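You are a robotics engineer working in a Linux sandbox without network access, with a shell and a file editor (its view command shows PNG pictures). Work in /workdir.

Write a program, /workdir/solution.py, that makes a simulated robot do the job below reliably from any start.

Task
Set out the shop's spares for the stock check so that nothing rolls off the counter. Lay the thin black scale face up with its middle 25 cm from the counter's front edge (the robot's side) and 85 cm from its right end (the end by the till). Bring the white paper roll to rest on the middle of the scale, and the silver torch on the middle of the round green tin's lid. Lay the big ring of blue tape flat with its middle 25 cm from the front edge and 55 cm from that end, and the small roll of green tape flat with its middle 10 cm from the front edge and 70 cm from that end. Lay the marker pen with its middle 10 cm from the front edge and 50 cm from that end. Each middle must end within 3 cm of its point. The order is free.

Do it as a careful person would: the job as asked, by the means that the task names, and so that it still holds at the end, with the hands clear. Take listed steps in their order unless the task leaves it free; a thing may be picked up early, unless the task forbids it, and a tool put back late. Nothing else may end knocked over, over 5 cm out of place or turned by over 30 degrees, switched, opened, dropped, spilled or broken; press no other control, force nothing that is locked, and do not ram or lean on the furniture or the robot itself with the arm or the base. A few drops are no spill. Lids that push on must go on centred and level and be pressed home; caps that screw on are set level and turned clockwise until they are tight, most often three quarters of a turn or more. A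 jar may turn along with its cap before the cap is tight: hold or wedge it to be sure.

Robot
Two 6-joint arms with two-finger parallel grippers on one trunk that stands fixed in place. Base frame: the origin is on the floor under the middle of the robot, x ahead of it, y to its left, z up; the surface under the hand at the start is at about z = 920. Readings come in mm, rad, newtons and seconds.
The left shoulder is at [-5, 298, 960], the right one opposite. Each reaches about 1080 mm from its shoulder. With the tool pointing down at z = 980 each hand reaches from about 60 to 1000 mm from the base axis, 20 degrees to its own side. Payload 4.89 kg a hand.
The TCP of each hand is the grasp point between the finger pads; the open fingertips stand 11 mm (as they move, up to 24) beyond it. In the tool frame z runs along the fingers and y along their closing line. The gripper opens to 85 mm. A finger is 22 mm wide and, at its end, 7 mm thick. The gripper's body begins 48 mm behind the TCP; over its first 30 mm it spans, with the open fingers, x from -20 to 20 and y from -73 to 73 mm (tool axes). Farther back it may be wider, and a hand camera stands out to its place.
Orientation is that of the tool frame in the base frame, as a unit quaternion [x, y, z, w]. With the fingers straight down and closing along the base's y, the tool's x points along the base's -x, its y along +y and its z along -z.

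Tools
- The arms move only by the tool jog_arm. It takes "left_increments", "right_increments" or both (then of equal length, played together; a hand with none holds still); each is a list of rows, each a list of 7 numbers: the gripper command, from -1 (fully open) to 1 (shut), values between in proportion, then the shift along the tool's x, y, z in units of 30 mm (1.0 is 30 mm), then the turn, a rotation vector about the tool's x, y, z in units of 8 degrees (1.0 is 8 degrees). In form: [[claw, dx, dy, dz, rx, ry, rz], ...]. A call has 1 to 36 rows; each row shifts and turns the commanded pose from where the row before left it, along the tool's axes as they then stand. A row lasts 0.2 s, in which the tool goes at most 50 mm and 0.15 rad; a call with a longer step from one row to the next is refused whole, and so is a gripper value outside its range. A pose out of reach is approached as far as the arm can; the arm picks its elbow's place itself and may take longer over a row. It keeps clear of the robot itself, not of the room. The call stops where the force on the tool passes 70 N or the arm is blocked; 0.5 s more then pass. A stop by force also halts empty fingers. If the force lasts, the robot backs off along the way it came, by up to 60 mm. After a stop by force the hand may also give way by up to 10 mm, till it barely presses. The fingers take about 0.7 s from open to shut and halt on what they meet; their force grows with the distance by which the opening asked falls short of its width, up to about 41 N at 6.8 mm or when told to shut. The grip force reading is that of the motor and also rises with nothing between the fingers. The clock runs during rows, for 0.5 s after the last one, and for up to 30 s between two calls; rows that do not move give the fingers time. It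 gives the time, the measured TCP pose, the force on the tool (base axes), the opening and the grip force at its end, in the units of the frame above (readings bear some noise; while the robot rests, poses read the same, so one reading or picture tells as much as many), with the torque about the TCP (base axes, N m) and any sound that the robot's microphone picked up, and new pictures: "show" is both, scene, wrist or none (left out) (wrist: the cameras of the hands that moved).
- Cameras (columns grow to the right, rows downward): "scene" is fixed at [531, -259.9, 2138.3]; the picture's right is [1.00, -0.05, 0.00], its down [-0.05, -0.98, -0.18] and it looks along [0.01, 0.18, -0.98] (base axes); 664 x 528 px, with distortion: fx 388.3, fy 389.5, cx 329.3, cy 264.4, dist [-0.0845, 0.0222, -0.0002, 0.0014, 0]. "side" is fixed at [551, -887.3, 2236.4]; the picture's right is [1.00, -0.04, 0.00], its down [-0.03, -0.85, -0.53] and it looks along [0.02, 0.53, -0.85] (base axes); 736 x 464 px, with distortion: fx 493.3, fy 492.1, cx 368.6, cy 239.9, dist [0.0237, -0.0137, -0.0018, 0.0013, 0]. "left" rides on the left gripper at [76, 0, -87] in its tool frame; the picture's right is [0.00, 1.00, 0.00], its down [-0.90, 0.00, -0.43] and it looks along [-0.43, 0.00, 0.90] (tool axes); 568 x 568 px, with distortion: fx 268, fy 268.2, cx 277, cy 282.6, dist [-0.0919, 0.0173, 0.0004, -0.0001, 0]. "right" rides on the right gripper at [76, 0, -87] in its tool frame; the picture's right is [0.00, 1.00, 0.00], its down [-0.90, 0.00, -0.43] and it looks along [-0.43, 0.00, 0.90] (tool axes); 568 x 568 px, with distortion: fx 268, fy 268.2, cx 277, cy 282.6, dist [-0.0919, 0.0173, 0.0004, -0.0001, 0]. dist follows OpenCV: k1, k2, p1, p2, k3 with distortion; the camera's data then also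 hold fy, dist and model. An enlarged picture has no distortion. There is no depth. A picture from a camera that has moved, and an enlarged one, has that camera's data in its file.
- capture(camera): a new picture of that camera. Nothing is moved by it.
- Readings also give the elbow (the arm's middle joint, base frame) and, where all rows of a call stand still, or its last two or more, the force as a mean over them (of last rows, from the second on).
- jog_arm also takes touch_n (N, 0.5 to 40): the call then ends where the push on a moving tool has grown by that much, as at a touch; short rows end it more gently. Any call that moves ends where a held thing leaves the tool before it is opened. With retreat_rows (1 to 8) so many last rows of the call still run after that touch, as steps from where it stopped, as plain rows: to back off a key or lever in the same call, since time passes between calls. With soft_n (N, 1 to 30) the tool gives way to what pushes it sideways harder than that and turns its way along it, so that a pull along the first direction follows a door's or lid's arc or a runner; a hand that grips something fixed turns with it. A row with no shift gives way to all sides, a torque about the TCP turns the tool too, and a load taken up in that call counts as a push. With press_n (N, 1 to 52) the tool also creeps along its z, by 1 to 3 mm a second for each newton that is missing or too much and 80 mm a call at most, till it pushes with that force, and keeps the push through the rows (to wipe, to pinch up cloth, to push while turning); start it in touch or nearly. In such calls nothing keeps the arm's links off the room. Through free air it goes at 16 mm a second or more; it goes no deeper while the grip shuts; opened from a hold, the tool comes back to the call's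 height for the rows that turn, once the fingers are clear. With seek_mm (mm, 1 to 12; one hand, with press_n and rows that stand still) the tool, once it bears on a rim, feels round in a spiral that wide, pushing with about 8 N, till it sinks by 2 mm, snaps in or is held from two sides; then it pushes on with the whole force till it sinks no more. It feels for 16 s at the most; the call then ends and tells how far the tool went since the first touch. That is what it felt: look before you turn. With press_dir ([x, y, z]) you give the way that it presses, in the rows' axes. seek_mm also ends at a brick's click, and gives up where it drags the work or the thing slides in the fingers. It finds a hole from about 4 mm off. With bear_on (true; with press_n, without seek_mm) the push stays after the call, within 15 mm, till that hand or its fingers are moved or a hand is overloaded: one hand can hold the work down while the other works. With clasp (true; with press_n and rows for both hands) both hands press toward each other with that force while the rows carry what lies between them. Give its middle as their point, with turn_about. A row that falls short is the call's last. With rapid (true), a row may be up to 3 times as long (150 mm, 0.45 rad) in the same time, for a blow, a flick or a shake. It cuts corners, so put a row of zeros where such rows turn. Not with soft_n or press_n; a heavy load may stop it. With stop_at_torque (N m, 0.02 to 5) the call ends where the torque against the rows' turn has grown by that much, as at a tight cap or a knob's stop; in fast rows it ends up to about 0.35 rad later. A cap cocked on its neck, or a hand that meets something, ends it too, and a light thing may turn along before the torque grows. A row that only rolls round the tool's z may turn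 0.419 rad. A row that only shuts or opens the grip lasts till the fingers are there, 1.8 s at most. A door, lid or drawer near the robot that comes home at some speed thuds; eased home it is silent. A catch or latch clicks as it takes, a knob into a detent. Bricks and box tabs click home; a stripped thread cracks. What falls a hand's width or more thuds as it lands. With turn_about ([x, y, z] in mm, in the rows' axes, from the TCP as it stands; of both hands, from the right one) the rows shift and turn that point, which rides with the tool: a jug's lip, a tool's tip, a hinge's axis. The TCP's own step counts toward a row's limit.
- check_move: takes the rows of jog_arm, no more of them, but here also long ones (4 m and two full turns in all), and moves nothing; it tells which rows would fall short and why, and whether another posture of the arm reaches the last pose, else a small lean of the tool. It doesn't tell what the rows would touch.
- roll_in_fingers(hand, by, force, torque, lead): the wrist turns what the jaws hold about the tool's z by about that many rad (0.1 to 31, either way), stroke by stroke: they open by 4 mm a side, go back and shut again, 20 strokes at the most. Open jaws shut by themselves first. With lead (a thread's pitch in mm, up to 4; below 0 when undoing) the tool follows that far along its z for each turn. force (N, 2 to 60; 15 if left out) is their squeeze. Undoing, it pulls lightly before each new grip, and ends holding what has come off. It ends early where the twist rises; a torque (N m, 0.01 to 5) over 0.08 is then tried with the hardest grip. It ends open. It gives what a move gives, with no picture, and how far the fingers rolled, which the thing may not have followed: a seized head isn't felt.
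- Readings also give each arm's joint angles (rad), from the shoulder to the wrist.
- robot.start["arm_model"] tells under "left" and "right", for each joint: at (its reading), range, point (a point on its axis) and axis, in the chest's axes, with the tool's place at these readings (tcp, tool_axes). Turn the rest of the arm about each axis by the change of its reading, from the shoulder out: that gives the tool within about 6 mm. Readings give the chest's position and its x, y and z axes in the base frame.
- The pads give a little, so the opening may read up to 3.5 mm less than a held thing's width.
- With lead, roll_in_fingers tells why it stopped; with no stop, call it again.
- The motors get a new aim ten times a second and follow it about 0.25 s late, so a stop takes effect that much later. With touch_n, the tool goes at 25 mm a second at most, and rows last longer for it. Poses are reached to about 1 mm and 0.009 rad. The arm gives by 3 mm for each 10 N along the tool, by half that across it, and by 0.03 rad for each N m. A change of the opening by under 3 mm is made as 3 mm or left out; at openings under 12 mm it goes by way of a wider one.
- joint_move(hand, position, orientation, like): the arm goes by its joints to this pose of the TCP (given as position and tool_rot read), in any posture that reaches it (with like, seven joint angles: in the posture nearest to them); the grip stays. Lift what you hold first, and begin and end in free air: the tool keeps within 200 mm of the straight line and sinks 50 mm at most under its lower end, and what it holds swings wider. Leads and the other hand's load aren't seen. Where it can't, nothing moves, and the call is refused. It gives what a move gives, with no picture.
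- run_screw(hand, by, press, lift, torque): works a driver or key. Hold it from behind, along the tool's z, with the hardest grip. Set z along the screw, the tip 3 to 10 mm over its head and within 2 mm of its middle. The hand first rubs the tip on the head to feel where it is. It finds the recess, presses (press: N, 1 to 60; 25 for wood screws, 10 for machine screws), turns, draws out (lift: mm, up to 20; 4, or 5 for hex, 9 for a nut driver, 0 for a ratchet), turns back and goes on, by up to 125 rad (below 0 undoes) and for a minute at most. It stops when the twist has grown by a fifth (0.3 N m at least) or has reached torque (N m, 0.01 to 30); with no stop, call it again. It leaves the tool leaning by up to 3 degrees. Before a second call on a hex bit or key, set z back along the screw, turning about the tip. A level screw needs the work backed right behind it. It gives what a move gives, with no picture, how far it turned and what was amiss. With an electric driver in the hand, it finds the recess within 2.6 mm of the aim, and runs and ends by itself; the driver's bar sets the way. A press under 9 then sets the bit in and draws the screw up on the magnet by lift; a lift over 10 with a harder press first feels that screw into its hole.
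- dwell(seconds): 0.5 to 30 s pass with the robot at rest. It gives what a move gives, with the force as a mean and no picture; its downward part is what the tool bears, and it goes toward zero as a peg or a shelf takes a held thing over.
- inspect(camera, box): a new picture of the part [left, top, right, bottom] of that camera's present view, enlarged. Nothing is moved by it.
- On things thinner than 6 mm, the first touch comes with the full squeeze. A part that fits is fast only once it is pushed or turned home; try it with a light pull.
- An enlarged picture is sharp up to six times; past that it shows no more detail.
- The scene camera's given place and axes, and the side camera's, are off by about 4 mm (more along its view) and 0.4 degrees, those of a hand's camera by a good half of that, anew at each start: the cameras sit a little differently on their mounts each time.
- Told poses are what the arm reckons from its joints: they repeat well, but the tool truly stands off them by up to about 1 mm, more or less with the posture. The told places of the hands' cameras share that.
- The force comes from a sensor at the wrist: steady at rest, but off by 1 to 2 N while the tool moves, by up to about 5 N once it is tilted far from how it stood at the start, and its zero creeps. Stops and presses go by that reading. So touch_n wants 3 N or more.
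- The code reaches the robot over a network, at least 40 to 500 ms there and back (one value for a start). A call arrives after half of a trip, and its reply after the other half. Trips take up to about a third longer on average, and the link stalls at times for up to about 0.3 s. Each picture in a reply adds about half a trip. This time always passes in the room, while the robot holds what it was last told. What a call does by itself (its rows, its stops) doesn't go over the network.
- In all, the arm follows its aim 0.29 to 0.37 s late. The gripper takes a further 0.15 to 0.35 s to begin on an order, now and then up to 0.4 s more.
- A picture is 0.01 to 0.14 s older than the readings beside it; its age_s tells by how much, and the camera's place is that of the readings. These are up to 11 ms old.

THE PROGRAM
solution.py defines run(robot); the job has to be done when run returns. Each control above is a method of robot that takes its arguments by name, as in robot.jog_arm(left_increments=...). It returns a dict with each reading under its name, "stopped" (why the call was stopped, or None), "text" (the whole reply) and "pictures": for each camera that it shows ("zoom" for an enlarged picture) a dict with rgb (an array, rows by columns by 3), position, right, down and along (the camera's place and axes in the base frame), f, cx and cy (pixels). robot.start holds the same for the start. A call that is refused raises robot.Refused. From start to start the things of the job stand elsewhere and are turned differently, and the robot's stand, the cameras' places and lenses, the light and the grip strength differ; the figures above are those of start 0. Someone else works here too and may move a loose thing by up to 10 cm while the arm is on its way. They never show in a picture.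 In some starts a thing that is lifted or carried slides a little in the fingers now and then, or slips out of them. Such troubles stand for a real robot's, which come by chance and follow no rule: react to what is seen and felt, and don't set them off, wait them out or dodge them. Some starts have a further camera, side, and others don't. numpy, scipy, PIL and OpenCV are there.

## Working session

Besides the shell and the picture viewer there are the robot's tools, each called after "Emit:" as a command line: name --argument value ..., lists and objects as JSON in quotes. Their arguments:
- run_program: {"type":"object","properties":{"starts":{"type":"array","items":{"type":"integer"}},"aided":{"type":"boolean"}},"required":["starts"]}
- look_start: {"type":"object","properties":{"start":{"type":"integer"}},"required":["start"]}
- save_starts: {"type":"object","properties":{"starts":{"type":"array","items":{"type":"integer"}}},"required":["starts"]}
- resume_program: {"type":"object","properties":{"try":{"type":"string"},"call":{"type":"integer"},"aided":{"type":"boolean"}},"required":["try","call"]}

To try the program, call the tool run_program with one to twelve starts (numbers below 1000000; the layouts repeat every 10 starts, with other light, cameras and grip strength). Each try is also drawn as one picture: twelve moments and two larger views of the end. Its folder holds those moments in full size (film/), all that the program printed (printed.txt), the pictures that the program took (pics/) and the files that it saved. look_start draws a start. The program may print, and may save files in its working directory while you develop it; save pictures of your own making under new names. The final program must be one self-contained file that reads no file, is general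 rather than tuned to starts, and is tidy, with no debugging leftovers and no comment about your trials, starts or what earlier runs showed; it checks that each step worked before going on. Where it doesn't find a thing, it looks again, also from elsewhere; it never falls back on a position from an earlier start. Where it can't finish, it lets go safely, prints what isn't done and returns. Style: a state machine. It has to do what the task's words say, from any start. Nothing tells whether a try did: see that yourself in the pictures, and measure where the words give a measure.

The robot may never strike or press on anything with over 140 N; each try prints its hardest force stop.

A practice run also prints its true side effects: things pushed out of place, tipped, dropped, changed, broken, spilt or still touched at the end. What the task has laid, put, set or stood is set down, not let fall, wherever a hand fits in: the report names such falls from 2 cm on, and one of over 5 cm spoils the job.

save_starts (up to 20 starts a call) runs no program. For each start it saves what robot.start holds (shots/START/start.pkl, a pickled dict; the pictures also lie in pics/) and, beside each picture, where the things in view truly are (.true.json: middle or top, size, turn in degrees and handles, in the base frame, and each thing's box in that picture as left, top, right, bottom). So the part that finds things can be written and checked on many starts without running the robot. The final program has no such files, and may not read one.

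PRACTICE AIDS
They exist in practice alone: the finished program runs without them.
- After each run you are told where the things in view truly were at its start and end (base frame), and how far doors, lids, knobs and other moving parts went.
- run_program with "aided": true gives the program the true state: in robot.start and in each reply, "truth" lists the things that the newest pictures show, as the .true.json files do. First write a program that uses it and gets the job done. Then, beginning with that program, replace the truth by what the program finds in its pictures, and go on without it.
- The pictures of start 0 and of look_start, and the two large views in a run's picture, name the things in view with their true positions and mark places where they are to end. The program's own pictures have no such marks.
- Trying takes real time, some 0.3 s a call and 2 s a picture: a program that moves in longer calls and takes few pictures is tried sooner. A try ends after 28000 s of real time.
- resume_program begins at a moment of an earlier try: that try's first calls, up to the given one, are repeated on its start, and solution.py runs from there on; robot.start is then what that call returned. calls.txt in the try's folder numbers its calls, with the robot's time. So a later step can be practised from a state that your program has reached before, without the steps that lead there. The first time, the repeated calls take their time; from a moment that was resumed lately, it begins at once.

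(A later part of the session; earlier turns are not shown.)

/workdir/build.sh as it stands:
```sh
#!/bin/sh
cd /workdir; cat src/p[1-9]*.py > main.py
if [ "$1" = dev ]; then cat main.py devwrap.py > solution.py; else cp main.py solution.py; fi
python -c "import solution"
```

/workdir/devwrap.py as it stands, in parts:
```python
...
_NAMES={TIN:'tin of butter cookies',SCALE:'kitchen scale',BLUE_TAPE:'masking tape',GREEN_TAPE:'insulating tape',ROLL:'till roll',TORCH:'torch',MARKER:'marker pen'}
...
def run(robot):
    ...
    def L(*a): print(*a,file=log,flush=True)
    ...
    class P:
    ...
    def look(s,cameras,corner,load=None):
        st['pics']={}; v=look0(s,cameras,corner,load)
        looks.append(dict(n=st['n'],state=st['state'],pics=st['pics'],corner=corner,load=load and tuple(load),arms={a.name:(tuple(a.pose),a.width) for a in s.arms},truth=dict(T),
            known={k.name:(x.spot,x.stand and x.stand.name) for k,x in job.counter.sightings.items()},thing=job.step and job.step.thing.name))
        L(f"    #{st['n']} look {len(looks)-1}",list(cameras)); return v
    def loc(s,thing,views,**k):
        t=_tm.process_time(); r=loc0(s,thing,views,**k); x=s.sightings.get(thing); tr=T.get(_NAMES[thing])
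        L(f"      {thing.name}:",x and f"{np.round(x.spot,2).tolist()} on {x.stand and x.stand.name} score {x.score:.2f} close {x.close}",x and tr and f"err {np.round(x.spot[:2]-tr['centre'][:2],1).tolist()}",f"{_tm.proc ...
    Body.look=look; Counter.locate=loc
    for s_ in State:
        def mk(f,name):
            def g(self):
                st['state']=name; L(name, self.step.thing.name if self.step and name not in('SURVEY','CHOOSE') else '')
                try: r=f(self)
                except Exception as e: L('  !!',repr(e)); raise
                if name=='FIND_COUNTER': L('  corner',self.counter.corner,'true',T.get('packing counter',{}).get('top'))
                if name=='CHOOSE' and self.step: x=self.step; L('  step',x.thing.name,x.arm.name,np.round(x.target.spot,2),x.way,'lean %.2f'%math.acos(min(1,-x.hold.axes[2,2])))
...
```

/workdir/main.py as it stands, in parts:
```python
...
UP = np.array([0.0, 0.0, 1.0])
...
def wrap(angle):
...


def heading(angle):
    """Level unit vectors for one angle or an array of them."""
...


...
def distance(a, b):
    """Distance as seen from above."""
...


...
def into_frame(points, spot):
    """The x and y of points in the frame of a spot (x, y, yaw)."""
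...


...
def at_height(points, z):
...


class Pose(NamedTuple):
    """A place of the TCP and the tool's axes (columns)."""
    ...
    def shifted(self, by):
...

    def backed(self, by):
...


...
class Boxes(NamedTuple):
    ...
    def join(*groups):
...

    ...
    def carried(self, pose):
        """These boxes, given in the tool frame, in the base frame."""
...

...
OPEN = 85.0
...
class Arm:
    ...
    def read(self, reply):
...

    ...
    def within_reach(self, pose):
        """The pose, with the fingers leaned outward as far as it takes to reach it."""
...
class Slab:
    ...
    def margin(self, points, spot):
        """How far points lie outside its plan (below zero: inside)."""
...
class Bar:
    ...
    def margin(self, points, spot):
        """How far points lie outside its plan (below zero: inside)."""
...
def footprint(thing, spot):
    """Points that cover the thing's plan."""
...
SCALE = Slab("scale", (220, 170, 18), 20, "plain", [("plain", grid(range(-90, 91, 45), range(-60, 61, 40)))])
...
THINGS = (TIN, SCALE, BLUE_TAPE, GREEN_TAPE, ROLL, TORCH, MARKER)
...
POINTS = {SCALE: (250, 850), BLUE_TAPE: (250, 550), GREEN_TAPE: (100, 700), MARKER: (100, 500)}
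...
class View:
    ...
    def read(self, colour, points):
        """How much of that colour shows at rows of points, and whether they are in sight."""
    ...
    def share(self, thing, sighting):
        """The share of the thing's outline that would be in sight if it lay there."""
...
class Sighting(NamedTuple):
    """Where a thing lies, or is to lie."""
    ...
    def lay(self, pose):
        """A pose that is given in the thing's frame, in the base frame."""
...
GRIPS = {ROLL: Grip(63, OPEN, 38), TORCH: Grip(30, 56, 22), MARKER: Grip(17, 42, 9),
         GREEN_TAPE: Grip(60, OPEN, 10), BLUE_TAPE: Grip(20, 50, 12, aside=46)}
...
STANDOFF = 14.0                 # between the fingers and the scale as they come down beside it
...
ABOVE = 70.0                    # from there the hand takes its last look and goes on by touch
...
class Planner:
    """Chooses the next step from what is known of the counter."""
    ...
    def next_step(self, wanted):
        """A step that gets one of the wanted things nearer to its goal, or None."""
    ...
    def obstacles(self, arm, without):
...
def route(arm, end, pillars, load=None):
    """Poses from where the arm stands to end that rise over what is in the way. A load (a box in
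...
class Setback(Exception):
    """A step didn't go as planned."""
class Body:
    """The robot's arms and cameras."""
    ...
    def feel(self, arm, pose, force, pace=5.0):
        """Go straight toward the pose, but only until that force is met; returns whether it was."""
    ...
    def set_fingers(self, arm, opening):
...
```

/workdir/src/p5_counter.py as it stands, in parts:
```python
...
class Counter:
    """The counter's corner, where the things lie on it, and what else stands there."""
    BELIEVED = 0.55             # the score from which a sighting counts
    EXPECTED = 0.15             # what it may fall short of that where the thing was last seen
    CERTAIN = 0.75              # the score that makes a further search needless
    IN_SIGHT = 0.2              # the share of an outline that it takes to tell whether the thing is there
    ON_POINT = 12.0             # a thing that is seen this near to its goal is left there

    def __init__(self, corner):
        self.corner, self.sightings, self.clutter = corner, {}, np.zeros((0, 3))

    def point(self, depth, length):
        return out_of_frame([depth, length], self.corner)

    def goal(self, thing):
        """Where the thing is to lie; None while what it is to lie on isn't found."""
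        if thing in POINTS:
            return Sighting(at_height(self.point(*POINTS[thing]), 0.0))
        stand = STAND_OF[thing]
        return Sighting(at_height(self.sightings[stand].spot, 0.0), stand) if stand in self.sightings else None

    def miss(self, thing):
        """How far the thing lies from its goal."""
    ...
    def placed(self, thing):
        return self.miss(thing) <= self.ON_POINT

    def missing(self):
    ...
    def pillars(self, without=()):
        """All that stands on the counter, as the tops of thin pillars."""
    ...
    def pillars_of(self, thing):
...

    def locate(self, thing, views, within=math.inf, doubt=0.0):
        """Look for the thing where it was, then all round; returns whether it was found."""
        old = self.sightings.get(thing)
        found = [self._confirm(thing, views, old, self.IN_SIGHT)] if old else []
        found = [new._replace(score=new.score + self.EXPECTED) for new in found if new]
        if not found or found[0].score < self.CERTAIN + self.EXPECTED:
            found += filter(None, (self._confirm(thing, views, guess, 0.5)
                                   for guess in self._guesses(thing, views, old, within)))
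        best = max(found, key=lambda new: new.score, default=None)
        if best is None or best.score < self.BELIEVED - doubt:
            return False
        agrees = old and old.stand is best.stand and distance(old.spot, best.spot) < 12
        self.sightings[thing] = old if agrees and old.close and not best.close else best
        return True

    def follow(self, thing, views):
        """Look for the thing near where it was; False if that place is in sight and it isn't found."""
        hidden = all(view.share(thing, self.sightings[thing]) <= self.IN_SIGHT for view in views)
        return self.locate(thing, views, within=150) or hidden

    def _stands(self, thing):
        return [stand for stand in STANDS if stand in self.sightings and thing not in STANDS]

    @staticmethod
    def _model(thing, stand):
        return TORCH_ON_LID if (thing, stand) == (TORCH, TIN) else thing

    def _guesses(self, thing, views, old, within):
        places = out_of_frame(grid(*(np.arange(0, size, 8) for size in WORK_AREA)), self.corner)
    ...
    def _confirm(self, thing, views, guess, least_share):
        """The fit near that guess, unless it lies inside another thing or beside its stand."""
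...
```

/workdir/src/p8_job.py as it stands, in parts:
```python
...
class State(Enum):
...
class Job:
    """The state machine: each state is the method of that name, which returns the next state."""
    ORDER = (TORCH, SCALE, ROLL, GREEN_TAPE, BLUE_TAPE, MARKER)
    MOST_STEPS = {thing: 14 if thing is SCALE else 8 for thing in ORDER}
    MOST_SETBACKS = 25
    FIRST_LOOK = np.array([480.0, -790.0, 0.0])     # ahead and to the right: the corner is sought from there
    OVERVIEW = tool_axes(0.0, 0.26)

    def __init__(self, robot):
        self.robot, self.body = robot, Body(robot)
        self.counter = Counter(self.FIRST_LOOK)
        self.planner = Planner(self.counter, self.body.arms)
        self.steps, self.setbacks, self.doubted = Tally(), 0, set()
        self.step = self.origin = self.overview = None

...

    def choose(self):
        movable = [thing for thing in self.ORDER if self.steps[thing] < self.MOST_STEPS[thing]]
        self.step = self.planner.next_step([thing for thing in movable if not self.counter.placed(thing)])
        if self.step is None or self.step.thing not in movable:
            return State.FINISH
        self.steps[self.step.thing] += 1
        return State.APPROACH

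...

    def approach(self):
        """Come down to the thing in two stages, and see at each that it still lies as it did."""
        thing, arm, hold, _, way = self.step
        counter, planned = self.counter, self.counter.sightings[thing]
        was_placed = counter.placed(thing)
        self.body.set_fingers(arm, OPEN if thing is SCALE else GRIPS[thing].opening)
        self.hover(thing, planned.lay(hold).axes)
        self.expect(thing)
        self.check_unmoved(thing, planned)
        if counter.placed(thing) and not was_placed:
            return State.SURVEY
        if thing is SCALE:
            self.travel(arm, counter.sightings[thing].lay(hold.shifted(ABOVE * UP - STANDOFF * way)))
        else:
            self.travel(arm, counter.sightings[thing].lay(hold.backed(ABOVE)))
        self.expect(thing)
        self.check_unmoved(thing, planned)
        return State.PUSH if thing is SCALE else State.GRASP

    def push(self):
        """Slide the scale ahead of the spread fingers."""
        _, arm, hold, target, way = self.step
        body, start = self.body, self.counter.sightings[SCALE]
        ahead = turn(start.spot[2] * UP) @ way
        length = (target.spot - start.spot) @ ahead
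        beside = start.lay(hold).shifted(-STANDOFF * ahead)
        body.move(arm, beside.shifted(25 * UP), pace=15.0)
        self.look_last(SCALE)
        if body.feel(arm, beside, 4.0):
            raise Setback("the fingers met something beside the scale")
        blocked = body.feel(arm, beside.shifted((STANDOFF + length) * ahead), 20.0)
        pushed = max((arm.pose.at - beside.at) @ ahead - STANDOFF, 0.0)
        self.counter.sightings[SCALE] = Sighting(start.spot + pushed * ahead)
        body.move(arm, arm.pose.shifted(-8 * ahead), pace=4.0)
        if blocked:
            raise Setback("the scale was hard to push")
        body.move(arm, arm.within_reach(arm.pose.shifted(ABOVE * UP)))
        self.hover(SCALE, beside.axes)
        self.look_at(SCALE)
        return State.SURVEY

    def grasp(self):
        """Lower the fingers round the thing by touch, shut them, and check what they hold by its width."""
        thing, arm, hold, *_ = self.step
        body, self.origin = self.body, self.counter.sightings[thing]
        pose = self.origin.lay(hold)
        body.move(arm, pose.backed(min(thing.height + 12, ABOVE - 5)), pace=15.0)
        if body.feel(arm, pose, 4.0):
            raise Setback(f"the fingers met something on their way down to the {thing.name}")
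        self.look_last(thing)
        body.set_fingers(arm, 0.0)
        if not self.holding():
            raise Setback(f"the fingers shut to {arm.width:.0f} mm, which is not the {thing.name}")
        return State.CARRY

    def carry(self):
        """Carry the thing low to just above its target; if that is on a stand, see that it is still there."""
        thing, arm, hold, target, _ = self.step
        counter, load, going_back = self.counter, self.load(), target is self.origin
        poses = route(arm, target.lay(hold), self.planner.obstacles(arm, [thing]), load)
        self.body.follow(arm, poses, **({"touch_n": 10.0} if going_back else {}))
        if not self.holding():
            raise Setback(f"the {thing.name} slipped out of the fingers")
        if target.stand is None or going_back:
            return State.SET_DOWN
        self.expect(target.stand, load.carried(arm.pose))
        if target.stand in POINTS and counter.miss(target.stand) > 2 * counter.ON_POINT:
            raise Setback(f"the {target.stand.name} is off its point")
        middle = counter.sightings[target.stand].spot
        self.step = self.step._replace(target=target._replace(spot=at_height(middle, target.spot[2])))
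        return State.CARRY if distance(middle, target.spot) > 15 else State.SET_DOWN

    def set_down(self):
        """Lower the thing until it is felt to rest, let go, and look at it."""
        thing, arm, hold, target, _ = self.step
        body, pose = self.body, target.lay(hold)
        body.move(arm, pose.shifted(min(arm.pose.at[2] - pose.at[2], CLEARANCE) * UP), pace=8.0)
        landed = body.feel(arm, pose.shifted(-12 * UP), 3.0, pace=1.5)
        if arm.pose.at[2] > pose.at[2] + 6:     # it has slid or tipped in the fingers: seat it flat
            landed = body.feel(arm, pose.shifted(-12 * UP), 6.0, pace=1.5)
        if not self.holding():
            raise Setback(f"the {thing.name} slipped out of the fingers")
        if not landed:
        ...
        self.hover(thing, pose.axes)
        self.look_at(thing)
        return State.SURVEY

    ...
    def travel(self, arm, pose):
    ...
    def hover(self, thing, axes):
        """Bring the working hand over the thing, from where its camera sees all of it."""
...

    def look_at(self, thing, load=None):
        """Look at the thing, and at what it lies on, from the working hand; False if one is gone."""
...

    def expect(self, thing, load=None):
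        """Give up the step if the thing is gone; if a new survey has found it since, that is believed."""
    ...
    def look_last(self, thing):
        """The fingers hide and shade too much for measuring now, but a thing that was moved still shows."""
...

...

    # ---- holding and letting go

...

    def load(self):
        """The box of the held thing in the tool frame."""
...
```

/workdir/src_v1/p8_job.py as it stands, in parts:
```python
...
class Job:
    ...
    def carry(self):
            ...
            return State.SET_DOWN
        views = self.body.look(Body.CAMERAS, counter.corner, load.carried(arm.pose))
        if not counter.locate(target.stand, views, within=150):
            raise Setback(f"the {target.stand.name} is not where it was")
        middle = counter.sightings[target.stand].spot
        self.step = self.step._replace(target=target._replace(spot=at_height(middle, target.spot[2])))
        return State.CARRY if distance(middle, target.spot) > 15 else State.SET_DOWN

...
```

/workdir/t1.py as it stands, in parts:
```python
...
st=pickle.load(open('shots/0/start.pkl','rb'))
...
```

```bash
cd /workdir; python - <<'E'
def sub(f,a,b):
    s=open(f).read(); assert s.count(a)==1,(f,a,s.count(a)); open(f,'w').write(s.replace(a,b))
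def between(f,a,b,new):
    s=open(f).read(); i=s.index(a); j=s.index(b,i); open(f,'w').write(s[:i]+new+s[j:])
f='src/p5_counter.py'
between(f,'    IN_SIGHT = ','    def point(','''    ON_POINT = 12.0             # a thing that is seen this near to its goal is left there
    STILL_ON_POINT = 19.0       # and is not taken up again until it is seen this far off
    NEAR_BY = 150.0             # how far from its last place a thing is sought between two surveys

    def __init__(self, corner):
        self.corner, self.sightings, self.clutter = corner, {}, np.zeros((0, 3))
        self.settled = set()

''')
sub(f,'''        return self.miss(thing) <= self.ON_POINT
''','''        return self.miss(thing) <= (self.STILL_ON_POINT if thing in self.settled else self.ON_POINT)
''')
between(f,'    def locate(','    def _stands(','''    def locate(self, thing, views, within=math.inf, doubt=0.0):
        """Note where the views show the thing; returns whether they do."""
        old, new = self.sightings.get(thing), self._find(thing, views, within, doubt)
        if new is None:
            return False
        agrees = old and old.stand is new.stand and distance(old.spot, new.spot) < 12
        self.sightings[thing] = old if agrees and old.close and not new.close else new
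        return True

    def moved(self, thing, views):
        """Whether the views show the thing somewhere else, or show its place without it."""
        old, new = self.sightings[thing], self._find(thing, views, self.NEAR_BY, 0.0)
        if new is None:
            return any(view.share(thing, old) > 0.5 for view in views)
        return distance(old.spot, new.spot) + thing.radius * abs(wrap(old.spot[2] - new.spot[2])) > 28

    def _find(self, thing, views, within, doubt):
        """Look for the thing where it was, then all round; the best sighting, or None."""
        old = self.sightings.get(thing)
        found = [self._confirm(thing, views, old, 0.2)] if old else []
        found = [new._replace(score=new.score + self.EXPECTED) for new in found if new]
        if not found or found[0].score < self.CERTAIN + self.EXPECTED:
            found += filter(None, (self._confirm(thing, views, guess, 0.5)
                                   for guess in self._guesses(thing, views, old, within)))
        found = [new for new in found if new.score >= self.BELIEVED - doubt]
        return max(found, key=lambda new: new.score, default=None)

''')
f='src/p8_job.py'
sub(f,"self.steps, self.setbacks, self.doubted = Tally(), 0, set()","self.steps, self.alarms, self.setbacks = Tally(), Tally(), 0")
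sub(f,"    MOST_SETBACKS = 25\n","    MOST_SETBACKS, MOST_ALARMS = 30, 3\n")
sub(f,'''    def choose(self):
''','''    def choose(self):
        self.counter.settled = set(filter(self.counter.placed, self.ORDER))
''')
sub(f,"if not self.counter.placed(thing)])\n        if self.step is None or","if thing not in self.counter.settled])\n        if self.step is None or")
between(f,'    def approach(','    def push(','''    def approach(self):
        """Come down to the thing in two stages, and measure it anew at each."""
        thing, arm, hold, _, way = self.step
        counter = self.counter
        self.body.set_fingers(arm, OPEN if thing is SCALE else GRIPS[thing].opening)
        self.hover(thing, counter.sightings[thing].lay(hold).axes)
        self.measure(thing, self.watch())
        if counter.placed(thing) and thing not in counter.settled:
            return State.SURVEY
        above = hold.shifted(ABOVE * UP - STANDOFF * way) if thing is SCALE else hold.backed(ABOVE)
        self.travel(arm, counter.sightings[thing].lay(above))
        self.measure(thing, self.watch())
        return State.PUSH if thing is SCALE else State.GRASP

''')
sub(f,'''        self.look_last(SCALE)
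        if body.feel(arm, beside, 4.0):
            raise Setback("the fingers met something beside the scale")
''','''        self.watch()
        if body.feel(arm, beside, 4.0):
            raise Setback("the fingers met something beside the scale")
''')
sub(f,"        self.look_at(SCALE)\n","        self.measure(SCALE, body.look([arm.name], self.counter.corner))\n")
sub(f,"        self.look_last(thing)\n","        self.watch()\n")
sub(f,"        self.look_at(thing)\n        return State.SURVEY","        self.measure(thing, body.look([arm.name], self.counter.corner))\n        return State.SURVEY")
sub(f,'''        self.expect(target.stand, load.carried(arm.pose))
        if target.stand in POINTS and counter.miss(target.stand) > 2 * counter.ON_POINT:
''','''        views = self.body.look(Body.CAMERAS, counter.corner, load.carried(arm.pose))
        if not counter.locate(target.stand, views, counter.NEAR_BY):
            self.check_unmoved(target.stand, views)
        if target.stand in POINTS and counter.miss(target.stand) > 2 * counter.ON_POINT:
''')
between(f,'    def look_at(','    # ---- holding','''    def watch(self):
        """Look round with every camera, and give up the step if anything has been moved."""
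        views = self.body.look(Body.CAMERAS, self.counter.corner)
        for thing in self.counter.sightings:
            self.check_unmoved(thing, views)
        return views

    def check_unmoved(self, thing, views):
        """Surveys that keep finding the thing are believed in the end over such a half-hidden view."""
        if self.alarms[thing] < self.MOST_ALARMS and self.counter.moved(thing, views):
            self.alarms[thing] += 1
            raise Setback(f"the {thing.name} is not where it was")

    def measure(self, thing, views):
        """Note where these close views show the thing, and what it lies on."""
        for each in filter(None, (self.counter.sightings[thing].stand, thing)):
            self.counter.locate(each, views, self.counter.NEAR_BY)

''')
s=open('devwrap.py').read()
s=s.replace("def loc(s,thing,views,**k):","def loc(s,thing,views,*a,**k):").replace("loc0(s,thing,views,**k)","loc0(s,thing,views,*a,**k)")
s=s.replace("    Body.look=look;","""    mv0=Counter.moved; f0=Counter._find
    def fnd(s,*a): st['f']=f0(s,*a); return st['f']
    def mv(s,thing,views):
        r=mv0(s,thing,views); x=st['f']; o=s.sightings[thing]; tr=T.get(_NAMES[thing])
        d=x and distance(o.spot,x.spot)+thing.radius*abs(wrap(o.spot[2]-x.spot[2]))
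        if r or x is None or x.score<0.7 or d>15: L(f"      watch {thing.name}: {r}",x and f"score {x.score:.2f} d {d:.0f}",'shares',[round(float(v.share(thing,o)),2) for v in views],tr and f"truly {distance(o.spot,tr['centre']):.0f}")
        return r
    Counter.moved=mv; Counter._find=fnd
    Body.look=look;""")
open('devwrap.py','w').write(s)
E
./build.sh dev; python t7.py | grep -E "^ *\(" | tr -d '\n'
cat > chk.py <<'E'
# final errors of a run, from the dev log's last truth
import sys,glob,pickle,numpy as np
for d in sorted(glob.glob(f'runs/{sys.argv[1]}_*')):
    T=pickle.load(open(d+'/looks.pkl','rb'))[-1]['truth']; c=np.array(T['packing counter']['top'][:2])-[410,765]; P=lambda n:np.array(T[n]['centre'][:2])
    G={'kitchen scale':c+[250,850],'masking tape':c+[250,550],'insulating tape':c+[100,700],'marker pen':c+[100,500],'till roll':P('kitchen scale'),'torch':P('tin of butter cookies')}
    print(d[5:],[int(round(np.linalg.norm(P(n)-g))) for n,g in G.items()])
E
```

```text
   (7, [])   (7, [])   (7, [])   (7, [])   (7, [])   (7, [])   (7, [])   (7, [])   (7, [])   (7, [])
```

Emit:
run_program --starts '[24,55,56,57,58,59,61,62]' --aided true

```text
start 24: the program ran to its end; ended at 269 s after 198 calls; force stops 0; side effects: none; picture: runs/012_start24/film.png
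truly, at the start (base frame, mm): kitchen scale middle [806.0, 46.0, 929.0], turned -90.0 degrees; packing counter top [890.0, -75.0, 920.0], turned -90.0 degrees; till roll middle [756.0, -261.0, 953.0], turned 134.0 degrees; torch middle [606.0, 345.0, 942.0], turned -90.0 degrees; tin of butter cookies middle [776.0, 386.0, 959.0], turned 63.0 degrees; masking tape middle [696.0, -430.0, 932.0], turned -95.0 degrees; insulating tape middle [573.0, -293.0, 929.0], turned -70.0 degrees; marker pen middle [781.0, -579.0, 929.0], turned -90.0 degrees
truly, at the end (base frame, mm): kitchen scale middle [733.0, 13.0, 929.0], turned -91.0 degrees; packing counter top [890.0, -75.0, 920.0], turned -90.0 degrees; till roll middle [736.0, 11.0, 971.0], turned 135.0 degrees; torch middle [779.0, 386.0, 1020.0], turned -150.0 degrees; tin of butter cookies middle [776.0, 386.0, 959.0], turned 63.0 degrees; masking tape middle [731.0, -286.0, 932.0], turned -99.0 degrees; insulating tape middle [585.0, -135.0, 929.0], turned -71.0 degrees; marker pen middle [580.0, -339.0, 929.0], turned -90.0 degrees
truly, parts that move: cleaning drawer slides from 0 (shut) to 250 (open) mm: 0 at the start, 0 to 0 on the way, 0 at the end; spares drawer slides from 0 (shut) to 250 (open) mm: 0 at the start, 0 to 0 on the way, 0 at the end; kitchen scale tare button slides from 0 (shut) to 2 (open) mm: -0 at the start, -0 to -0 on the way, -0 at the end; stationery drawer slides from 0 (shut) to 250 (open) mm: 0 at the start, 0 to 0 on the way, 0 at the end; stapler arm turns from 0 (shut) to 9 (open) degrees: -0 at the start, -0 to -0 on the way, -0 at the end
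Done: all six things were seen on their points.
steps {'torch': 1, 'scale': 2, 'paper roll': 1, 'green tape': 1, 'blue tape': 1, 'marker pen': 1} t 268.4

start 55: the program ran to its end; ended at 303 s after 198 calls; force stops 0; side effects: none; picture: runs/012_start55/film.png
truly, at the start (base frame, mm): kitchen scale middle [630.0, 52.0, 929.0], turned -90.0 degrees; packing counter top [890.0, 25.0, 920.0], turned -90.0 degrees; till roll middle [833.0, -115.0, 953.0], turned -92.0 degrees; torch middle [670.0, 416.0, 942.0], turned -90.0 degrees; tin of butter cookies middle [851.0, 546.0, 959.0], turned 70.0 degrees; masking tape middle [688.0, -444.0, 932.0], turned -125.0 degrees; insulating tape middle [574.0, -193.0, 929.0], turned -162.0 degrees; marker pen middle [577.0, -412.0, 929.0], turned -90.0 degrees; kitchen scale tare button middle [544.0, -3.0, 939.0], slid to -0.0 (shut 0.0, open 2.0); cleaning drawer middle [592.0, -420.0, 828.0], slid to 0.0 (shut 0.0, open 250.0); mug middle [880.0, -338.0, 967.0], turned -90.0 degrees
truly, at the end (base frame, mm): kitchen scale middle [730.0, 111.0, 929.0], turned -90.0 degrees; packing counter top [890.0, 25.0, 920.0], turned -90.0 degrees; till roll middle [733.0, 110.0, 971.0], turned -92.0 degrees; torch middle [853.0, 550.0, 1020.0], turned -90.0 degrees; tin of butter cookies middle [851.0, 546.0, 959.0], turned 70.0 degrees; masking tape middle [730.0, -187.0, 932.0], turned -128.0 degrees; insulating tape middle [582.0, -36.0, 929.0], turned -162.0 degrees; marker pen middle [577.0, -242.0, 929.0], turned -91.0 degrees
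truly, parts that move: kitchen scale tare button slides from 0 (shut) to 2 (open) mm: -0 at the start, -0 to -0 on the way, -0 at the end; cleaning drawer slides from 0 (shut) to 250 (open) mm: 0 at the start, 0 to 0 on the way, 0 at the end; spares drawer slides from 0 (shut) to 250 (open) mm: 0 at the start, 0 to 0 on the way, 0 at the end; stationery drawer slides from 0 (shut) to 250 (open) mm: 0 at the start, 0 to 0 on the way, 0 at the end; stapler arm turns from 0 (shut) to 9 (open) degrees: -0 at the start, -0 to -0 on the way, -0 at the end
Done: all six things were seen on their points.
steps {'torch': 1, 'scale': 2, 'paper roll': 1, 'green tape': 1, 'blue tape': 1, 'marker pen': 1} t 302.2

start 56: the program ran to its end; ended at 362 s after 241 calls; force stops 0; side effects: none; picture: runs/012_start56/film.png
truly, at the start (base frame, mm): kitchen scale middle [643.0, -235.0, 929.0], turned -90.0 degrees; packing counter top [890.0, -75.0, 920.0], turned -90.0 degrees; till roll middle [830.0, -241.0, 953.0], turned -8.0 degrees; torch middle [548.0, 249.0, 942.0], turned -90.0 degrees; tin of butter cookies middle [762.0, 310.0, 959.0], turned 162.0 degrees; masking tape middle [671.0, -546.0, 932.0], turned 92.0 degrees; insulating tape middle [549.0, -375.0, 929.0], turned -13.0 degrees; marker pen middle [773.0, -488.0, 929.0], turned -90.0 degrees; kitchen scale tare button middle [557.0, -290.0, 939.0], slid to -0.0 (shut 0.0, open 2.0); cleaning drawer middle [592.0, -520.0, 828.0], slid to 0.0 (shut 0.0, open 250.0)
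truly, at the end (base frame, mm): kitchen scale middle [729.0, 7.0, 929.0], turned -90.0 degrees; packing counter top [890.0, -75.0, 920.0], turned -90.0 degrees; till roll middle [727.0, 6.0, 971.0], turned 22.0 degrees; torch middle [762.0, 312.0, 1020.0], turned -75.0 degrees; tin of butter cookies middle [762.0, 310.0, 959.0], turned 162.0 degrees; masking tape middle [730.0, -292.0, 932.0], turned 94.0 degrees; insulating tape middle [579.0, -141.0, 929.0], turned -11.0 degrees; marker pen middle [579.0, -340.0, 929.0], turned -90.0 degrees
truly, parts that move: kitchen scale tare button slides from 0 (shut) to 2 (open) mm: -0 at the start, -0 to -0 on the way, -0 at the end; cleaning drawer slides from 0 (shut) to 250 (open) mm: 0 at the start, 0 to 0 on the way, 0 at the end; spares drawer slides from 0 (shut) to 250 (open) mm: 0 at the start, 0 to 0 on the way, 0 at the end; stationery drawer slides from 0 (shut) to 250 (open) mm: 0 at the start, 0 to 0 on the way, 0 at the end; stapler arm turns from 0 (shut) to 9 (open) degrees: -0 at the start, -0 to -0 on the way, -0 at the end
CARRY: stopped in row 14 (left hand): the held thing left the tool; the commanded pose is now the measured one
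CARRY: stopped in row 9 (right hand): the held thing left the tool; the commanded pose is now the measured one
Done: all six things were seen on their points.
steps {'torch': 2, 'scale': 2, 'paper roll': 1, 'green tape': 2, 'blue tape': 1, 'marker pen': 1} t 361.2

start 57: the program ran to its end; ended at 300 s after 197 calls; force stops 0; side effects: none; picture: runs/012_start57/film.png
truly, at the start (base frame, mm): kitchen scale middle [682.0, -54.0, 929.0], turned -90.0 degrees; packing counter top [890.0, -25.0, 920.0], turned -90.0 degrees; till roll middle [877.0, -144.0, 953.0], turned -18.0 degrees; torch middle [647.0, 361.0, 942.0], turned -90.0 degrees; tin of butter cookies middle [824.0, 436.0, 959.0], turned -176.0 degrees; masking tape middle [689.0, -362.0, 932.0], turned 174.0 degrees; insulating tape middle [570.0, -212.0, 929.0], turned -19.0 degrees; marker pen middle [576.0, -452.0, 929.0], turned -90.0 degrees; cleaning drawer middle [592.0, -470.0, 828.0], slid to 0.0 (shut 0.0, open 250.0); kitchen scale tare button middle [596.0, -109.0, 939.0], slid to -0.0 (shut 0.0, open 2.0); mug middle [880.0, -388.0, 967.0], turned -90.0 degrees; stationery drawer middle [592.0, -15.0, 828.0], slid to 0.0 (shut 0.0, open 250.0); flask cup middle [950.0, -580.0, 1152.0], turned -70.0 degrees; spares drawer middle [592.0, 440.0, 828.0], slid to 0.0 (shut 0.0, open 250.0); vacuum flask middle [950.0, -580.0, 1046.0], turned -70.0 degrees
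truly, at the end (base frame, mm): kitchen scale middle [731.0, 55.0, 929.0], turned -91.0 degrees; packing counter top [890.0, -25.0, 920.0], turned -90.0 degrees; till roll middle [732.0, 53.0, 971.0], turned 26.0 degrees; torch middle [822.0, 439.0, 1020.0], turned -90.0 degrees; tin of butter cookies middle [824.0, 436.0, 959.0], turned -176.0 degrees; masking tape middle [731.0, -242.0, 932.0], turned 173.0 degrees; insulating tape middle [581.0, -91.0, 929.0], turned -21.0 degrees; marker pen middle [580.0, -294.0, 929.0], turned -91.0 degrees
truly, parts that move: cleaning drawer slides from 0 (shut) to 250 (open) mm: 0 at the start, 0 to 0 on the way, 0 at the end; kitchen scale tare button slides from 0 (shut) to 2 (open) mm: -0 at the start, -0 to -0 on the way, -0 at the end; stationery drawer slides from 0 (shut) to 250 (open) mm: 0 at the start, 0 to 0 on the way, 0 at the end; spares drawer slides from 0 (shut) to 250 (open) mm: 0 at the start, 0 to 0 on the way, 0 at the end; stapler arm turns from 0 (shut) to 9 (open) degrees: -0 at the start, -0 to -0 on the way, -0 at the end
Done: all six things were seen on their points.
steps {'torch': 1, 'scale': 2, 'paper roll': 1, 'green tape': 1, 'blue tape': 1, 'marker pen': 1} t 298.7

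start 58: the program ran to its end; ended at 324 s after 199 calls; force stops 0; side effects: none; picture: runs/012_start58/film.png
truly, at the start (base frame, mm): kitchen scale middle [552.0, -131.0, 929.0], turned -90.0 degrees; packing counter top [840.0, -25.0, 920.0], turned -90.0 degrees; till roll middle [750.0, -203.0, 953.0], turned 93.0 degrees; torch middle [559.0, 307.0, 942.0], turned -90.0 degrees; tin of butter cookies middle [773.0, 315.0, 959.0], turned 92.0 degrees; masking tape middle [664.0, -423.0, 932.0], turned 161.0 degrees; insulating tape middle [547.0, -297.0, 929.0], turned -8.0 degrees; marker pen middle [590.0, -664.0, 929.0], turned -90.0 degrees; mug middle [830.0, -388.0, 967.0], turned -90.0 degrees; kitchen scale tare button middle [466.0, -186.0, 939.0], slid to -0.0 (shut 0.0, open 2.0); flask cup middle [900.0, -580.0, 1152.0], turned -70.0 degrees; stationery drawer middle [542.0, -15.0, 828.0], slid to 0.0 (shut 0.0, open 250.0); cleaning drawer middle [542.0, -470.0, 828.0], slid to 0.0 (shut 0.0, open 250.0); vacuum flask middle [900.0, -580.0, 1046.0], turned -70.0 degrees
truly, at the end (base frame, mm): kitchen scale middle [680.0, 57.0, 929.0], turned -91.0 degrees; packing counter top [840.0, -25.0, 920.0], turned -90.0 degrees; till roll middle [682.0, 57.0, 971.0], turned 93.0 degrees; torch middle [773.0, 318.0, 1020.0], turned -90.0 degrees; tin of butter cookies middle [773.0, 315.0, 959.0], turned 92.0 degrees; masking tape middle [680.0, -242.0, 932.0], turned 158.0 degrees; insulating tape middle [532.0, -91.0, 929.0], turned -9.0 degrees; marker pen middle [529.0, -293.0, 929.0], turned -90.0 degrees
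truly, parts that move: kitchen scale tare button slides from 0 (shut) to 2 (open) mm: -0 at the start, -0 to -0 on the way, -0 at the end; stationery drawer slides from 0 (shut) to 250 (open) mm: 0 at the start, 0 to 0 on the way, 0 at the end; cleaning drawer slides from 0 (shut) to 250 (open) mm: 0 at the start, 0 to 0 on the way, 0 at the end; spares drawer slides from 0 (shut) to 250 (open) mm: 0 at the start, 0 to 0 on the way, 0 at the end; stapler arm turns from 0 (shut) to 9 (open) degrees: -0 at the start, -0 to -0 on the way, -0 at the end
Done: all six things were seen on their points.
steps {'torch': 1, 'scale': 2, 'paper roll': 1, 'green tape': 1, 'blue tape': 1, 'marker pen': 1} t 322.6

start 59: the program ran to its end; ended at 340 s after 212 calls; force stops 0; side effects: none; picture: runs/012_start59/film.png
truly, at the start (base frame, mm): kitchen scale middle [762.0, -66.0, 929.0], turned -90.0 degrees; packing counter top [940.0, -25.0, 920.0], turned -90.0 degrees; till roll middle [936.0, -212.0, 953.0], turned -142.0 degrees; torch middle [580.0, 504.0, 942.0], turned -90.0 degrees; tin of butter cookies middle [877.0, 565.0, 959.0], turned -4.0 degrees; masking tape middle [733.0, -548.0, 932.0], turned 117.0 degrees; insulating tape middle [655.0, -303.0, 929.0], turned 87.0 degrees; marker pen middle [569.0, -676.0, 929.0], turned -90.0 degrees; kitchen scale tare button middle [676.0, -121.0, 939.0], slid to -0.0 (shut 0.0, open 2.0); stationery drawer middle [642.0, -15.0, 828.0], slid to 0.0 (shut 0.0, open 250.0); cleaning drawer middle [642.0, -470.0, 828.0], slid to 0.0 (shut 0.0, open 250.0)
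truly, at the end (base frame, mm): kitchen scale middle [776.0, 61.0, 929.0], turned -89.0 degrees; packing counter top [940.0, -25.0, 920.0], turned -90.0 degrees; till roll middle [780.0, 62.0, 971.0], turned -142.0 degrees; torch middle [876.0, 568.0, 1020.0], turned -92.0 degrees; tin of butter cookies middle [877.0, 565.0, 959.0], turned -4.0 degrees; masking tape middle [777.0, -238.0, 932.0], turned 112.0 degrees; insulating tape middle [633.0, -88.0, 929.0], turned 87.0 degrees; marker pen middle [625.0, -294.0, 929.0], turned -90.0 degrees
truly, parts that move: kitchen scale tare button slides from 0 (shut) to 2 (open) mm: -0 at the start, -0 to -0 on the way, -0 at the end; stationery drawer slides from 0 (shut) to 250 (open) mm: 0 at the start, 0 to 0 on the way, 0 at the end; cleaning drawer slides from 0 (shut) to 250 (open) mm: 0 at the start, 0 to 0 on the way, 0 at the end; spares drawer slides from 0 (shut) to 250 (open) mm: 0 at the start, 0 to 0 on the way, 0 at the end; stapler arm turns from 0 (shut) to 9 (open) degrees: -0 at the start, -0 to -0 on the way, -0 at the end
APPROACH: the torch is not where it was
Done: all six things were seen on their points.
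steps {'torch': 2, 'scale': 2, 'paper roll': 1, 'green tape': 1, 'blue tape': 1, 'marker pen': 1} t 338.3

start 61: the program ran to its end; ended at 406 s after 226 calls; force stops 0; side effects: none; picture: runs/012_start61/film.png
truly, at the start (base frame, mm): kitchen scale middle [588.0, -46.0, 929.0], turned -90.0 degrees; packing counter top [840.0, -25.0, 920.0], turned -90.0 degrees; till roll middle [664.0, -234.0, 953.0], turned 106.0 degrees; torch middle [484.0, 173.0, 942.0], turned -90.0 degrees; tin of butter cookies middle [760.0, 607.0, 959.0], turned 101.0 degrees; masking tape middle [569.0, -444.0, 932.0], turned 6.0 degrees; insulating tape middle [546.0, -273.0, 929.0], turned -9.0 degrees; marker pen middle [507.0, -698.0, 929.0], turned -90.0 degrees; kitchen scale tare button middle [502.0, -101.0, 939.0], slid to -0.0 (shut 0.0, open 2.0); cleaning drawer middle [542.0, -470.0, 828.0], slid to 0.0 (shut 0.0, open 250.0); mug middle [830.0, -388.0, 967.0], turned -90.0 degrees
truly, at the end (base frame, mm): kitchen scale middle [681.0, 68.0, 929.0], turned -90.0 degrees; packing counter top [840.0, -25.0, 920.0], turned -90.0 degrees; till roll middle [675.0, 69.0, 971.0], turned 106.0 degrees; torch middle [760.0, 599.0, 1020.0], turned -89.0 degrees; tin of butter cookies middle [760.0, 607.0, 959.0], turned 101.0 degrees; masking tape middle [681.0, -233.0, 932.0], turned 5.0 degrees; insulating tape middle [533.0, -83.0, 929.0], turned -9.0 degrees; marker pen middle [531.0, -282.0, 929.0], turned -90.0 degrees
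truly, parts that move: kitchen scale tare button slides from 0 (shut) to 2 (open) mm: -0 at the start, -0 to -0 on the way, -0 at the end; cleaning drawer slides from 0 (shut) to 250 (open) mm: 0 at the start, 0 to 0 on the way, 0 at the end; stationery drawer slides from 0 (shut) to 250 (open) mm: 0 at the start, 0 to 0 on the way, 0 at the end; spares drawer slides from 0 (shut) to 250 (open) mm: 0 at the start, 0 to 0 on the way, 0 at the end; stapler arm turns from 0 (shut) to 9 (open) degrees: -0 at the start, -0 to -0 on the way, -0 at the end
APPROACH: the torch is not where it was
APPROACH: the torch is not where it was
APPROACH: the torch is not where it was
Done: all six things were seen on their points.
steps {'torch': 1, 'scale': 5, 'paper roll': 1, 'green tape': 1, 'blue tape': 1, 'marker pen': 1} t 405.7

start 62: the program ran to its end; ended at 404 s after 239 calls; force stops 0; side effects: none; picture: runs/012_start62/film.png
truly, at the start (base frame, mm): kitchen scale middle [589.0, 198.0, 929.0], turned -90.0 degrees; packing counter top [890.0, -25.0, 920.0], turned -90.0 degrees; till roll middle [712.0, -154.0, 953.0], turned -91.0 degrees; torch middle [528.0, 493.0, 942.0], turned -90.0 degrees; tin of butter cookies middle [781.0, 580.0, 959.0], turned -97.0 degrees; masking tape middle [682.0, -490.0, 932.0], turned 131.0 degrees; insulating tape middle [587.0, -252.0, 929.0], turned -167.0 degrees; marker pen middle [715.0, -662.0, 929.0], turned -90.0 degrees; kitchen scale tare button middle [503.0, 143.0, 939.0], slid to -0.0 (shut 0.0, open 2.0); stationery drawer middle [592.0, -15.0, 828.0], slid to 0.0 (shut 0.0, open 250.0)
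truly, at the end (base frame, mm): kitchen scale middle [726.0, 64.0, 929.0], turned -91.0 degrees; packing counter top [890.0, -25.0, 920.0], turned -90.0 degrees; till roll middle [723.0, 64.0, 971.0], turned -91.0 degrees; torch middle [784.0, 584.0, 1020.0], turned -91.0 degrees; tin of butter cookies middle [781.0, 580.0, 959.0], turned -97.0 degrees; masking tape middle [730.0, -236.0, 932.0], turned 132.0 degrees; insulating tape middle [579.0, -86.0, 929.0], turned -167.0 degrees; marker pen middle [580.0, -286.0, 929.0], turned -92.0 degrees
truly, parts that move: kitchen scale tare button slides from 0 (shut) to 2 (open) mm: -0 at the start, -0 to -0 on the way, -0 at the end; stationery drawer slides from 0 (shut) to 250 (open) mm: 0 at the start, 0 to 0 on the way, 0 at the end; cleaning drawer slides from 0 (shut) to 250 (open) mm: 0 at the start, 0 to 0 on the way, 0 at the end; spares drawer slides from 0 (shut) to 250 (open) mm: 0 at the start, 0 to 0 on the way, 0 at the end; stapler arm turns from 0 (shut) to 9 (open) degrees: -0 at the start, -0 to -0 on the way, -0 at the end
GRASP: the marker pen is not where it was
Done: all six things were seen on their points.
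steps {'torch': 1, 'scale': 3, 'paper roll': 1, 'green tape': 1, 'blue tape': 1, 'marker pen': 2} t 402.4
```

```bash
cd /workdir; python chk.py 012; python slide.py '012_*' | grep :; grep -h "watch" runs/012_*/log.txt | awk '{print $2,$3,$4}' | sed 's/score.*//' | sort | uniq -c; grep "watch.*True" runs/012_*/log.txt | cut -c10-140; grep -h "watch" runs/012_*/log.txt | grep -v True | shuf -n 14 | cut -c1-120
```

```text
012_start24 [4, 4, 7, 1, 4, 3]
012_start55 [1, 3, 4, 4, 3, 4]
012_start56 [3, 2, 1, 1, 2, 2]
012_start57 [5, 2, 1, 4, 2, 4]
012_start58 [3, 2, 2, 3, 2, 3]
012_start59 [4, 4, 4, 6, 4, 3]
012_start61 [8, 7, 8, 8, 6, 8]
012_start62 [6, 4, 4, 4, 3, 5]
012_start24 marker pen: dz -0 tilt 7 w 16.7->16.7 dt 4.5 z 964
012_start55 marker pen: dz -0 tilt 10 w 16.7->16.7 dt 3.1 z 962
012_start56 torch: dz 96 tilt 0 w 29.7->0.0 dt 3.4 z 1043 OUT; green tape: dz 21 tilt 0 w 60.3->0.0 dt 3.0 z 963 OUT
012_start61 torch: dz 16 tilt 0 w 29.7->28.4 dt 8.1 z 1058
012_start62 marker pen: dz 0 tilt 168 w 16.8->16.8 dt 6.3 z 963
     12 blue tape: False
      8 green tape: False
     28 marker pen: False
      1 marker pen: True
      6 scale: False 
      9 tin: False 
      4 torch: False 
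      4 torch: True 
start59/log.txt:      watch torch: True score 0.84 d 99 shares [0.3, 1.0, 0.0] truly 97
start61/log.txt:      watch torch: True score 0.55 d 40 shares [1.0, 0.0, 0.0] truly 2
start61/log.txt:      watch torch: True score 0.56 d 40 shares [1.0, 0.0, 0.0] truly 2
start61/log.txt:      watch torch: True score 0.57 d 41 shares [1.0, 0.0, 0.0] truly 2
start62/log.txt:      watch marker pen: True score 0.89 d 103 shares [0.22, 0.0, 0.84] truly 98
      watch blue tape: False None shares [0.11, 0.0, 0.0] truly 5
      watch tin: False score 0.78 d 18 shares [1.0, 0.0, 0.0] truly 2
      watch marker pen: False score 0.99 d 16 shares [0.46, 0.0, 0.0] truly 6
      watch marker pen: False None shares [0.0, 0.0, 0.0] truly 6
      watch scale: False score 1.00 d 18 shares [0.69, 0.25, 0.79] truly 4
      watch scale: False score 0.99 d 22 shares [0.69, 0.18, 0.7] truly 4
      watch marker pen: False score 0.77 d 18 shares [1.0, 0.0, 0.0] truly 2
      watch marker pen: False None shares [0.0, 0.0, 0.0] truly 4
      watch tin: False score 0.79 d 18 shares [1.0, 0.01, 0.0] truly 2
      watch marker pen: False None shares [0.0, 0.0, 0.0] truly 2
      watch green tape: False None shares [0.0, 0.0, 0.0] truly 1
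      watch blue tape: False None shares [0.0, 0.0, 0.0] truly 3
      watch tin: False score 0.79 d 18 shares [1.0, 0.05, 0.0] truly 2
      watch tin: False score 0.79 d 18 shares [1.0, 0.02, 0.0] truly 2
```

```bash
cd /workdir; grep -A3 "left the tool" runs/012_start56/log.txt | grep "~" | cut -c1-120; python - <<'E'
def sub(f,a,b):
    s=open(f).read(); assert s.count(a)==1,(f,a,s.count(a)); open(f,'w').write(s.replace(a,b))
sub('src/p5_counter.py',"new.spot[2])) > 28","new.spot[2])) > 32")
sub('src/p8_job.py','''        for thing in self.counter.sightings:
            self.check_unmoved(thing, views)
''','''        for thing, sighting in self.counter.sightings.items():
            if sighting.stand is None or thing is self.step.thing:
                self.check_unmoved(thing, views)
''')
E
./build.sh dev
cat > t19.py <<'E'
# planner stress: one shove or one drop per trial, perfect execution otherwise
from t1 import *
import sys,collections
from multiprocessing import Pool
store=pickle.load(open('my/store.pkl','rb')); BY={t.name:t for t in M.THINGS}
def free(C,th,spot,gap,stand=None):
    l=M.into_frame(M.footprint(th,spot),C.corner)
    return l[:,0].min()>0 and l[:,1].min()>0 and th.margin(C.pillars((th,stand)),spot).min()>gap
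def trial(seed):
    r=np.random.default_rng(seed); k=sorted(store)[seed%10]; c,S,cl=store[k]; C=M.Counter(c); C.clutter=cl
    for n,sp in S.items(): C.sightings[BY[n]]=M.Sighting(sp)
    P=M.Planner(C,arms); kind='shove' if seed//10%2 else 'drop'; victim=M.THINGS[r.integers(7)] if kind=='shove' else list(M.GRIPS)[r.integers(5)]
    if len(sys.argv)>3: victim=[M.TORCH,M.ROLL,M.MARKER][r.integers(3)]
    done=False; hist=[]
    for n in range(22):
        for a,l in zip(arms,(1150,420)): a.pose=a.within_reach(M.Pose(M.at_height(C.point(100,l),1380.),M.Job.OVERVIEW)); a.width=85
        C.settled=set(filter(C.placed,M.Job.ORDER)); st=P.next_step([th for th in M.Job.ORDER if th not in C.settled])
        if st is None: break
        s0=C.sightings[st.thing]
        if not done and (st.thing is victim or victim is M.TIN):
            done=True; v0=C.sightings[victim]
            if kind=='shove':
                for _ in range(50):
                    sp=v0.spot+r.uniform(60,100)*M.heading(r.uniform(0,6.3))+[0,0,r.uniform(-.35,.35)*(len(victim.yaws)>1)]
                    if free(C,victim,sp,3): C.sightings[victim]=M.Sighting(sp); break
            else:
                a=st.arm; a.pose=s0.lay(st.hold); a.width=M.GRIPS[st.thing].width; J=M.Job.__new__(M.Job); J.step=st
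                R=M.route(a,st.target.lay(st.hold),P.obstacles(a,[st.thing]),J.load())
                for _ in range(50):
                    p=R[r.integers(len(R))]; ax=p.axes@st.hold.axes.T; o=p.at-ax@st.hold.at; sp=np.array([o[0],o[1],math.atan2(ax[1,0],ax[0,0])])
                    if free(C,victim,sp,0): break
                else: sp=v0.spot
                if isinstance(victim,M.Bar):
                    d=r.normal(0,40)
                    for q in range(int(abs(d)/2)):
                        nx=sp+2*np.sign(d)*M.heading(sp[2]+math.pi/2)
                        if free(C,victim,nx,0): sp=nx
                C.sightings[victim]=M.Sighting(sp)
            hist.append('*'); continue
        C.sightings[st.thing]=st.target; hist.append(st.thing.name[:2]+('>' if st.way is not None else ''))
    left=[th.name for th in M.Job.ORDER if not C.placed(th)]
    info=''
    if left:
        th=BY[left[0]]; sp=C.sightings[th].spot; g={o.name:th.margin(C.pillars_of(o),sp).min() for o in C.sightings if o is not th}; g['clutter']=th.margin(cl,sp).min(); o=min(g,key=g.get)
        info=f'{left} at {M.into_frame(sp,c).round()} yaw {sp[2]:.1f} near {o} {g[o]:.0f} {" ".join(hist)}'
    return seed,kind,victim.name,info,' '.join(hist)
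if __name__=='__main__':
    seeds=eval(sys.argv[1]); R=[]
    with Pool(2) as p:
        for o in p.imap_unordered(trial,seeds):
            R.append(o)
            if o[3] or sys.argv[2]=='v': print(*o[:3],o[3] or 'ok '+o[4],flush=True)
    print(len(R),'trials',sum(bool(o[3]) for o in R),'failed')
E
time timeout 570 python t19.py 'range(160)' q
```

```text
        ~ torch [548.0, 249.0, 942.0] -> [609.0, 358.0, 942.0] yaw -92.0 tilt 0
        ~ insulating tape [549.0, -375.0, 930.0] -> [561.0, -261.0, 929.0] yaw -10.0 tilt 0
24 drop torch ['torch'] at [ 168. 1208.] yaw -1.7 near tin 19 * sc> sc> pa gr bl ma
117 shove tin ['torch'] at [ 167. 1146.] yaw 4.7 near tin 15 * sc> sc> pa gr bl ma
136 shove marker pen ['marker pen'] at [343. 394.] yaw 4.6 near clutter 9 to sc> sc> pa gr bl *
141 drop torch ['torch'] at [ 219. 1328.] yaw -1.6 near tin 1 * sc> sc> pa gr bl ma
144 drop torch ['torch'] at [ 148. 1210.] yaw -1.7 near tin 39 * sc> sc> pa gr bl ma
160 trials 5 failed
real	6m35.398s
user	12m59.180s
sys	0m0.199s
```

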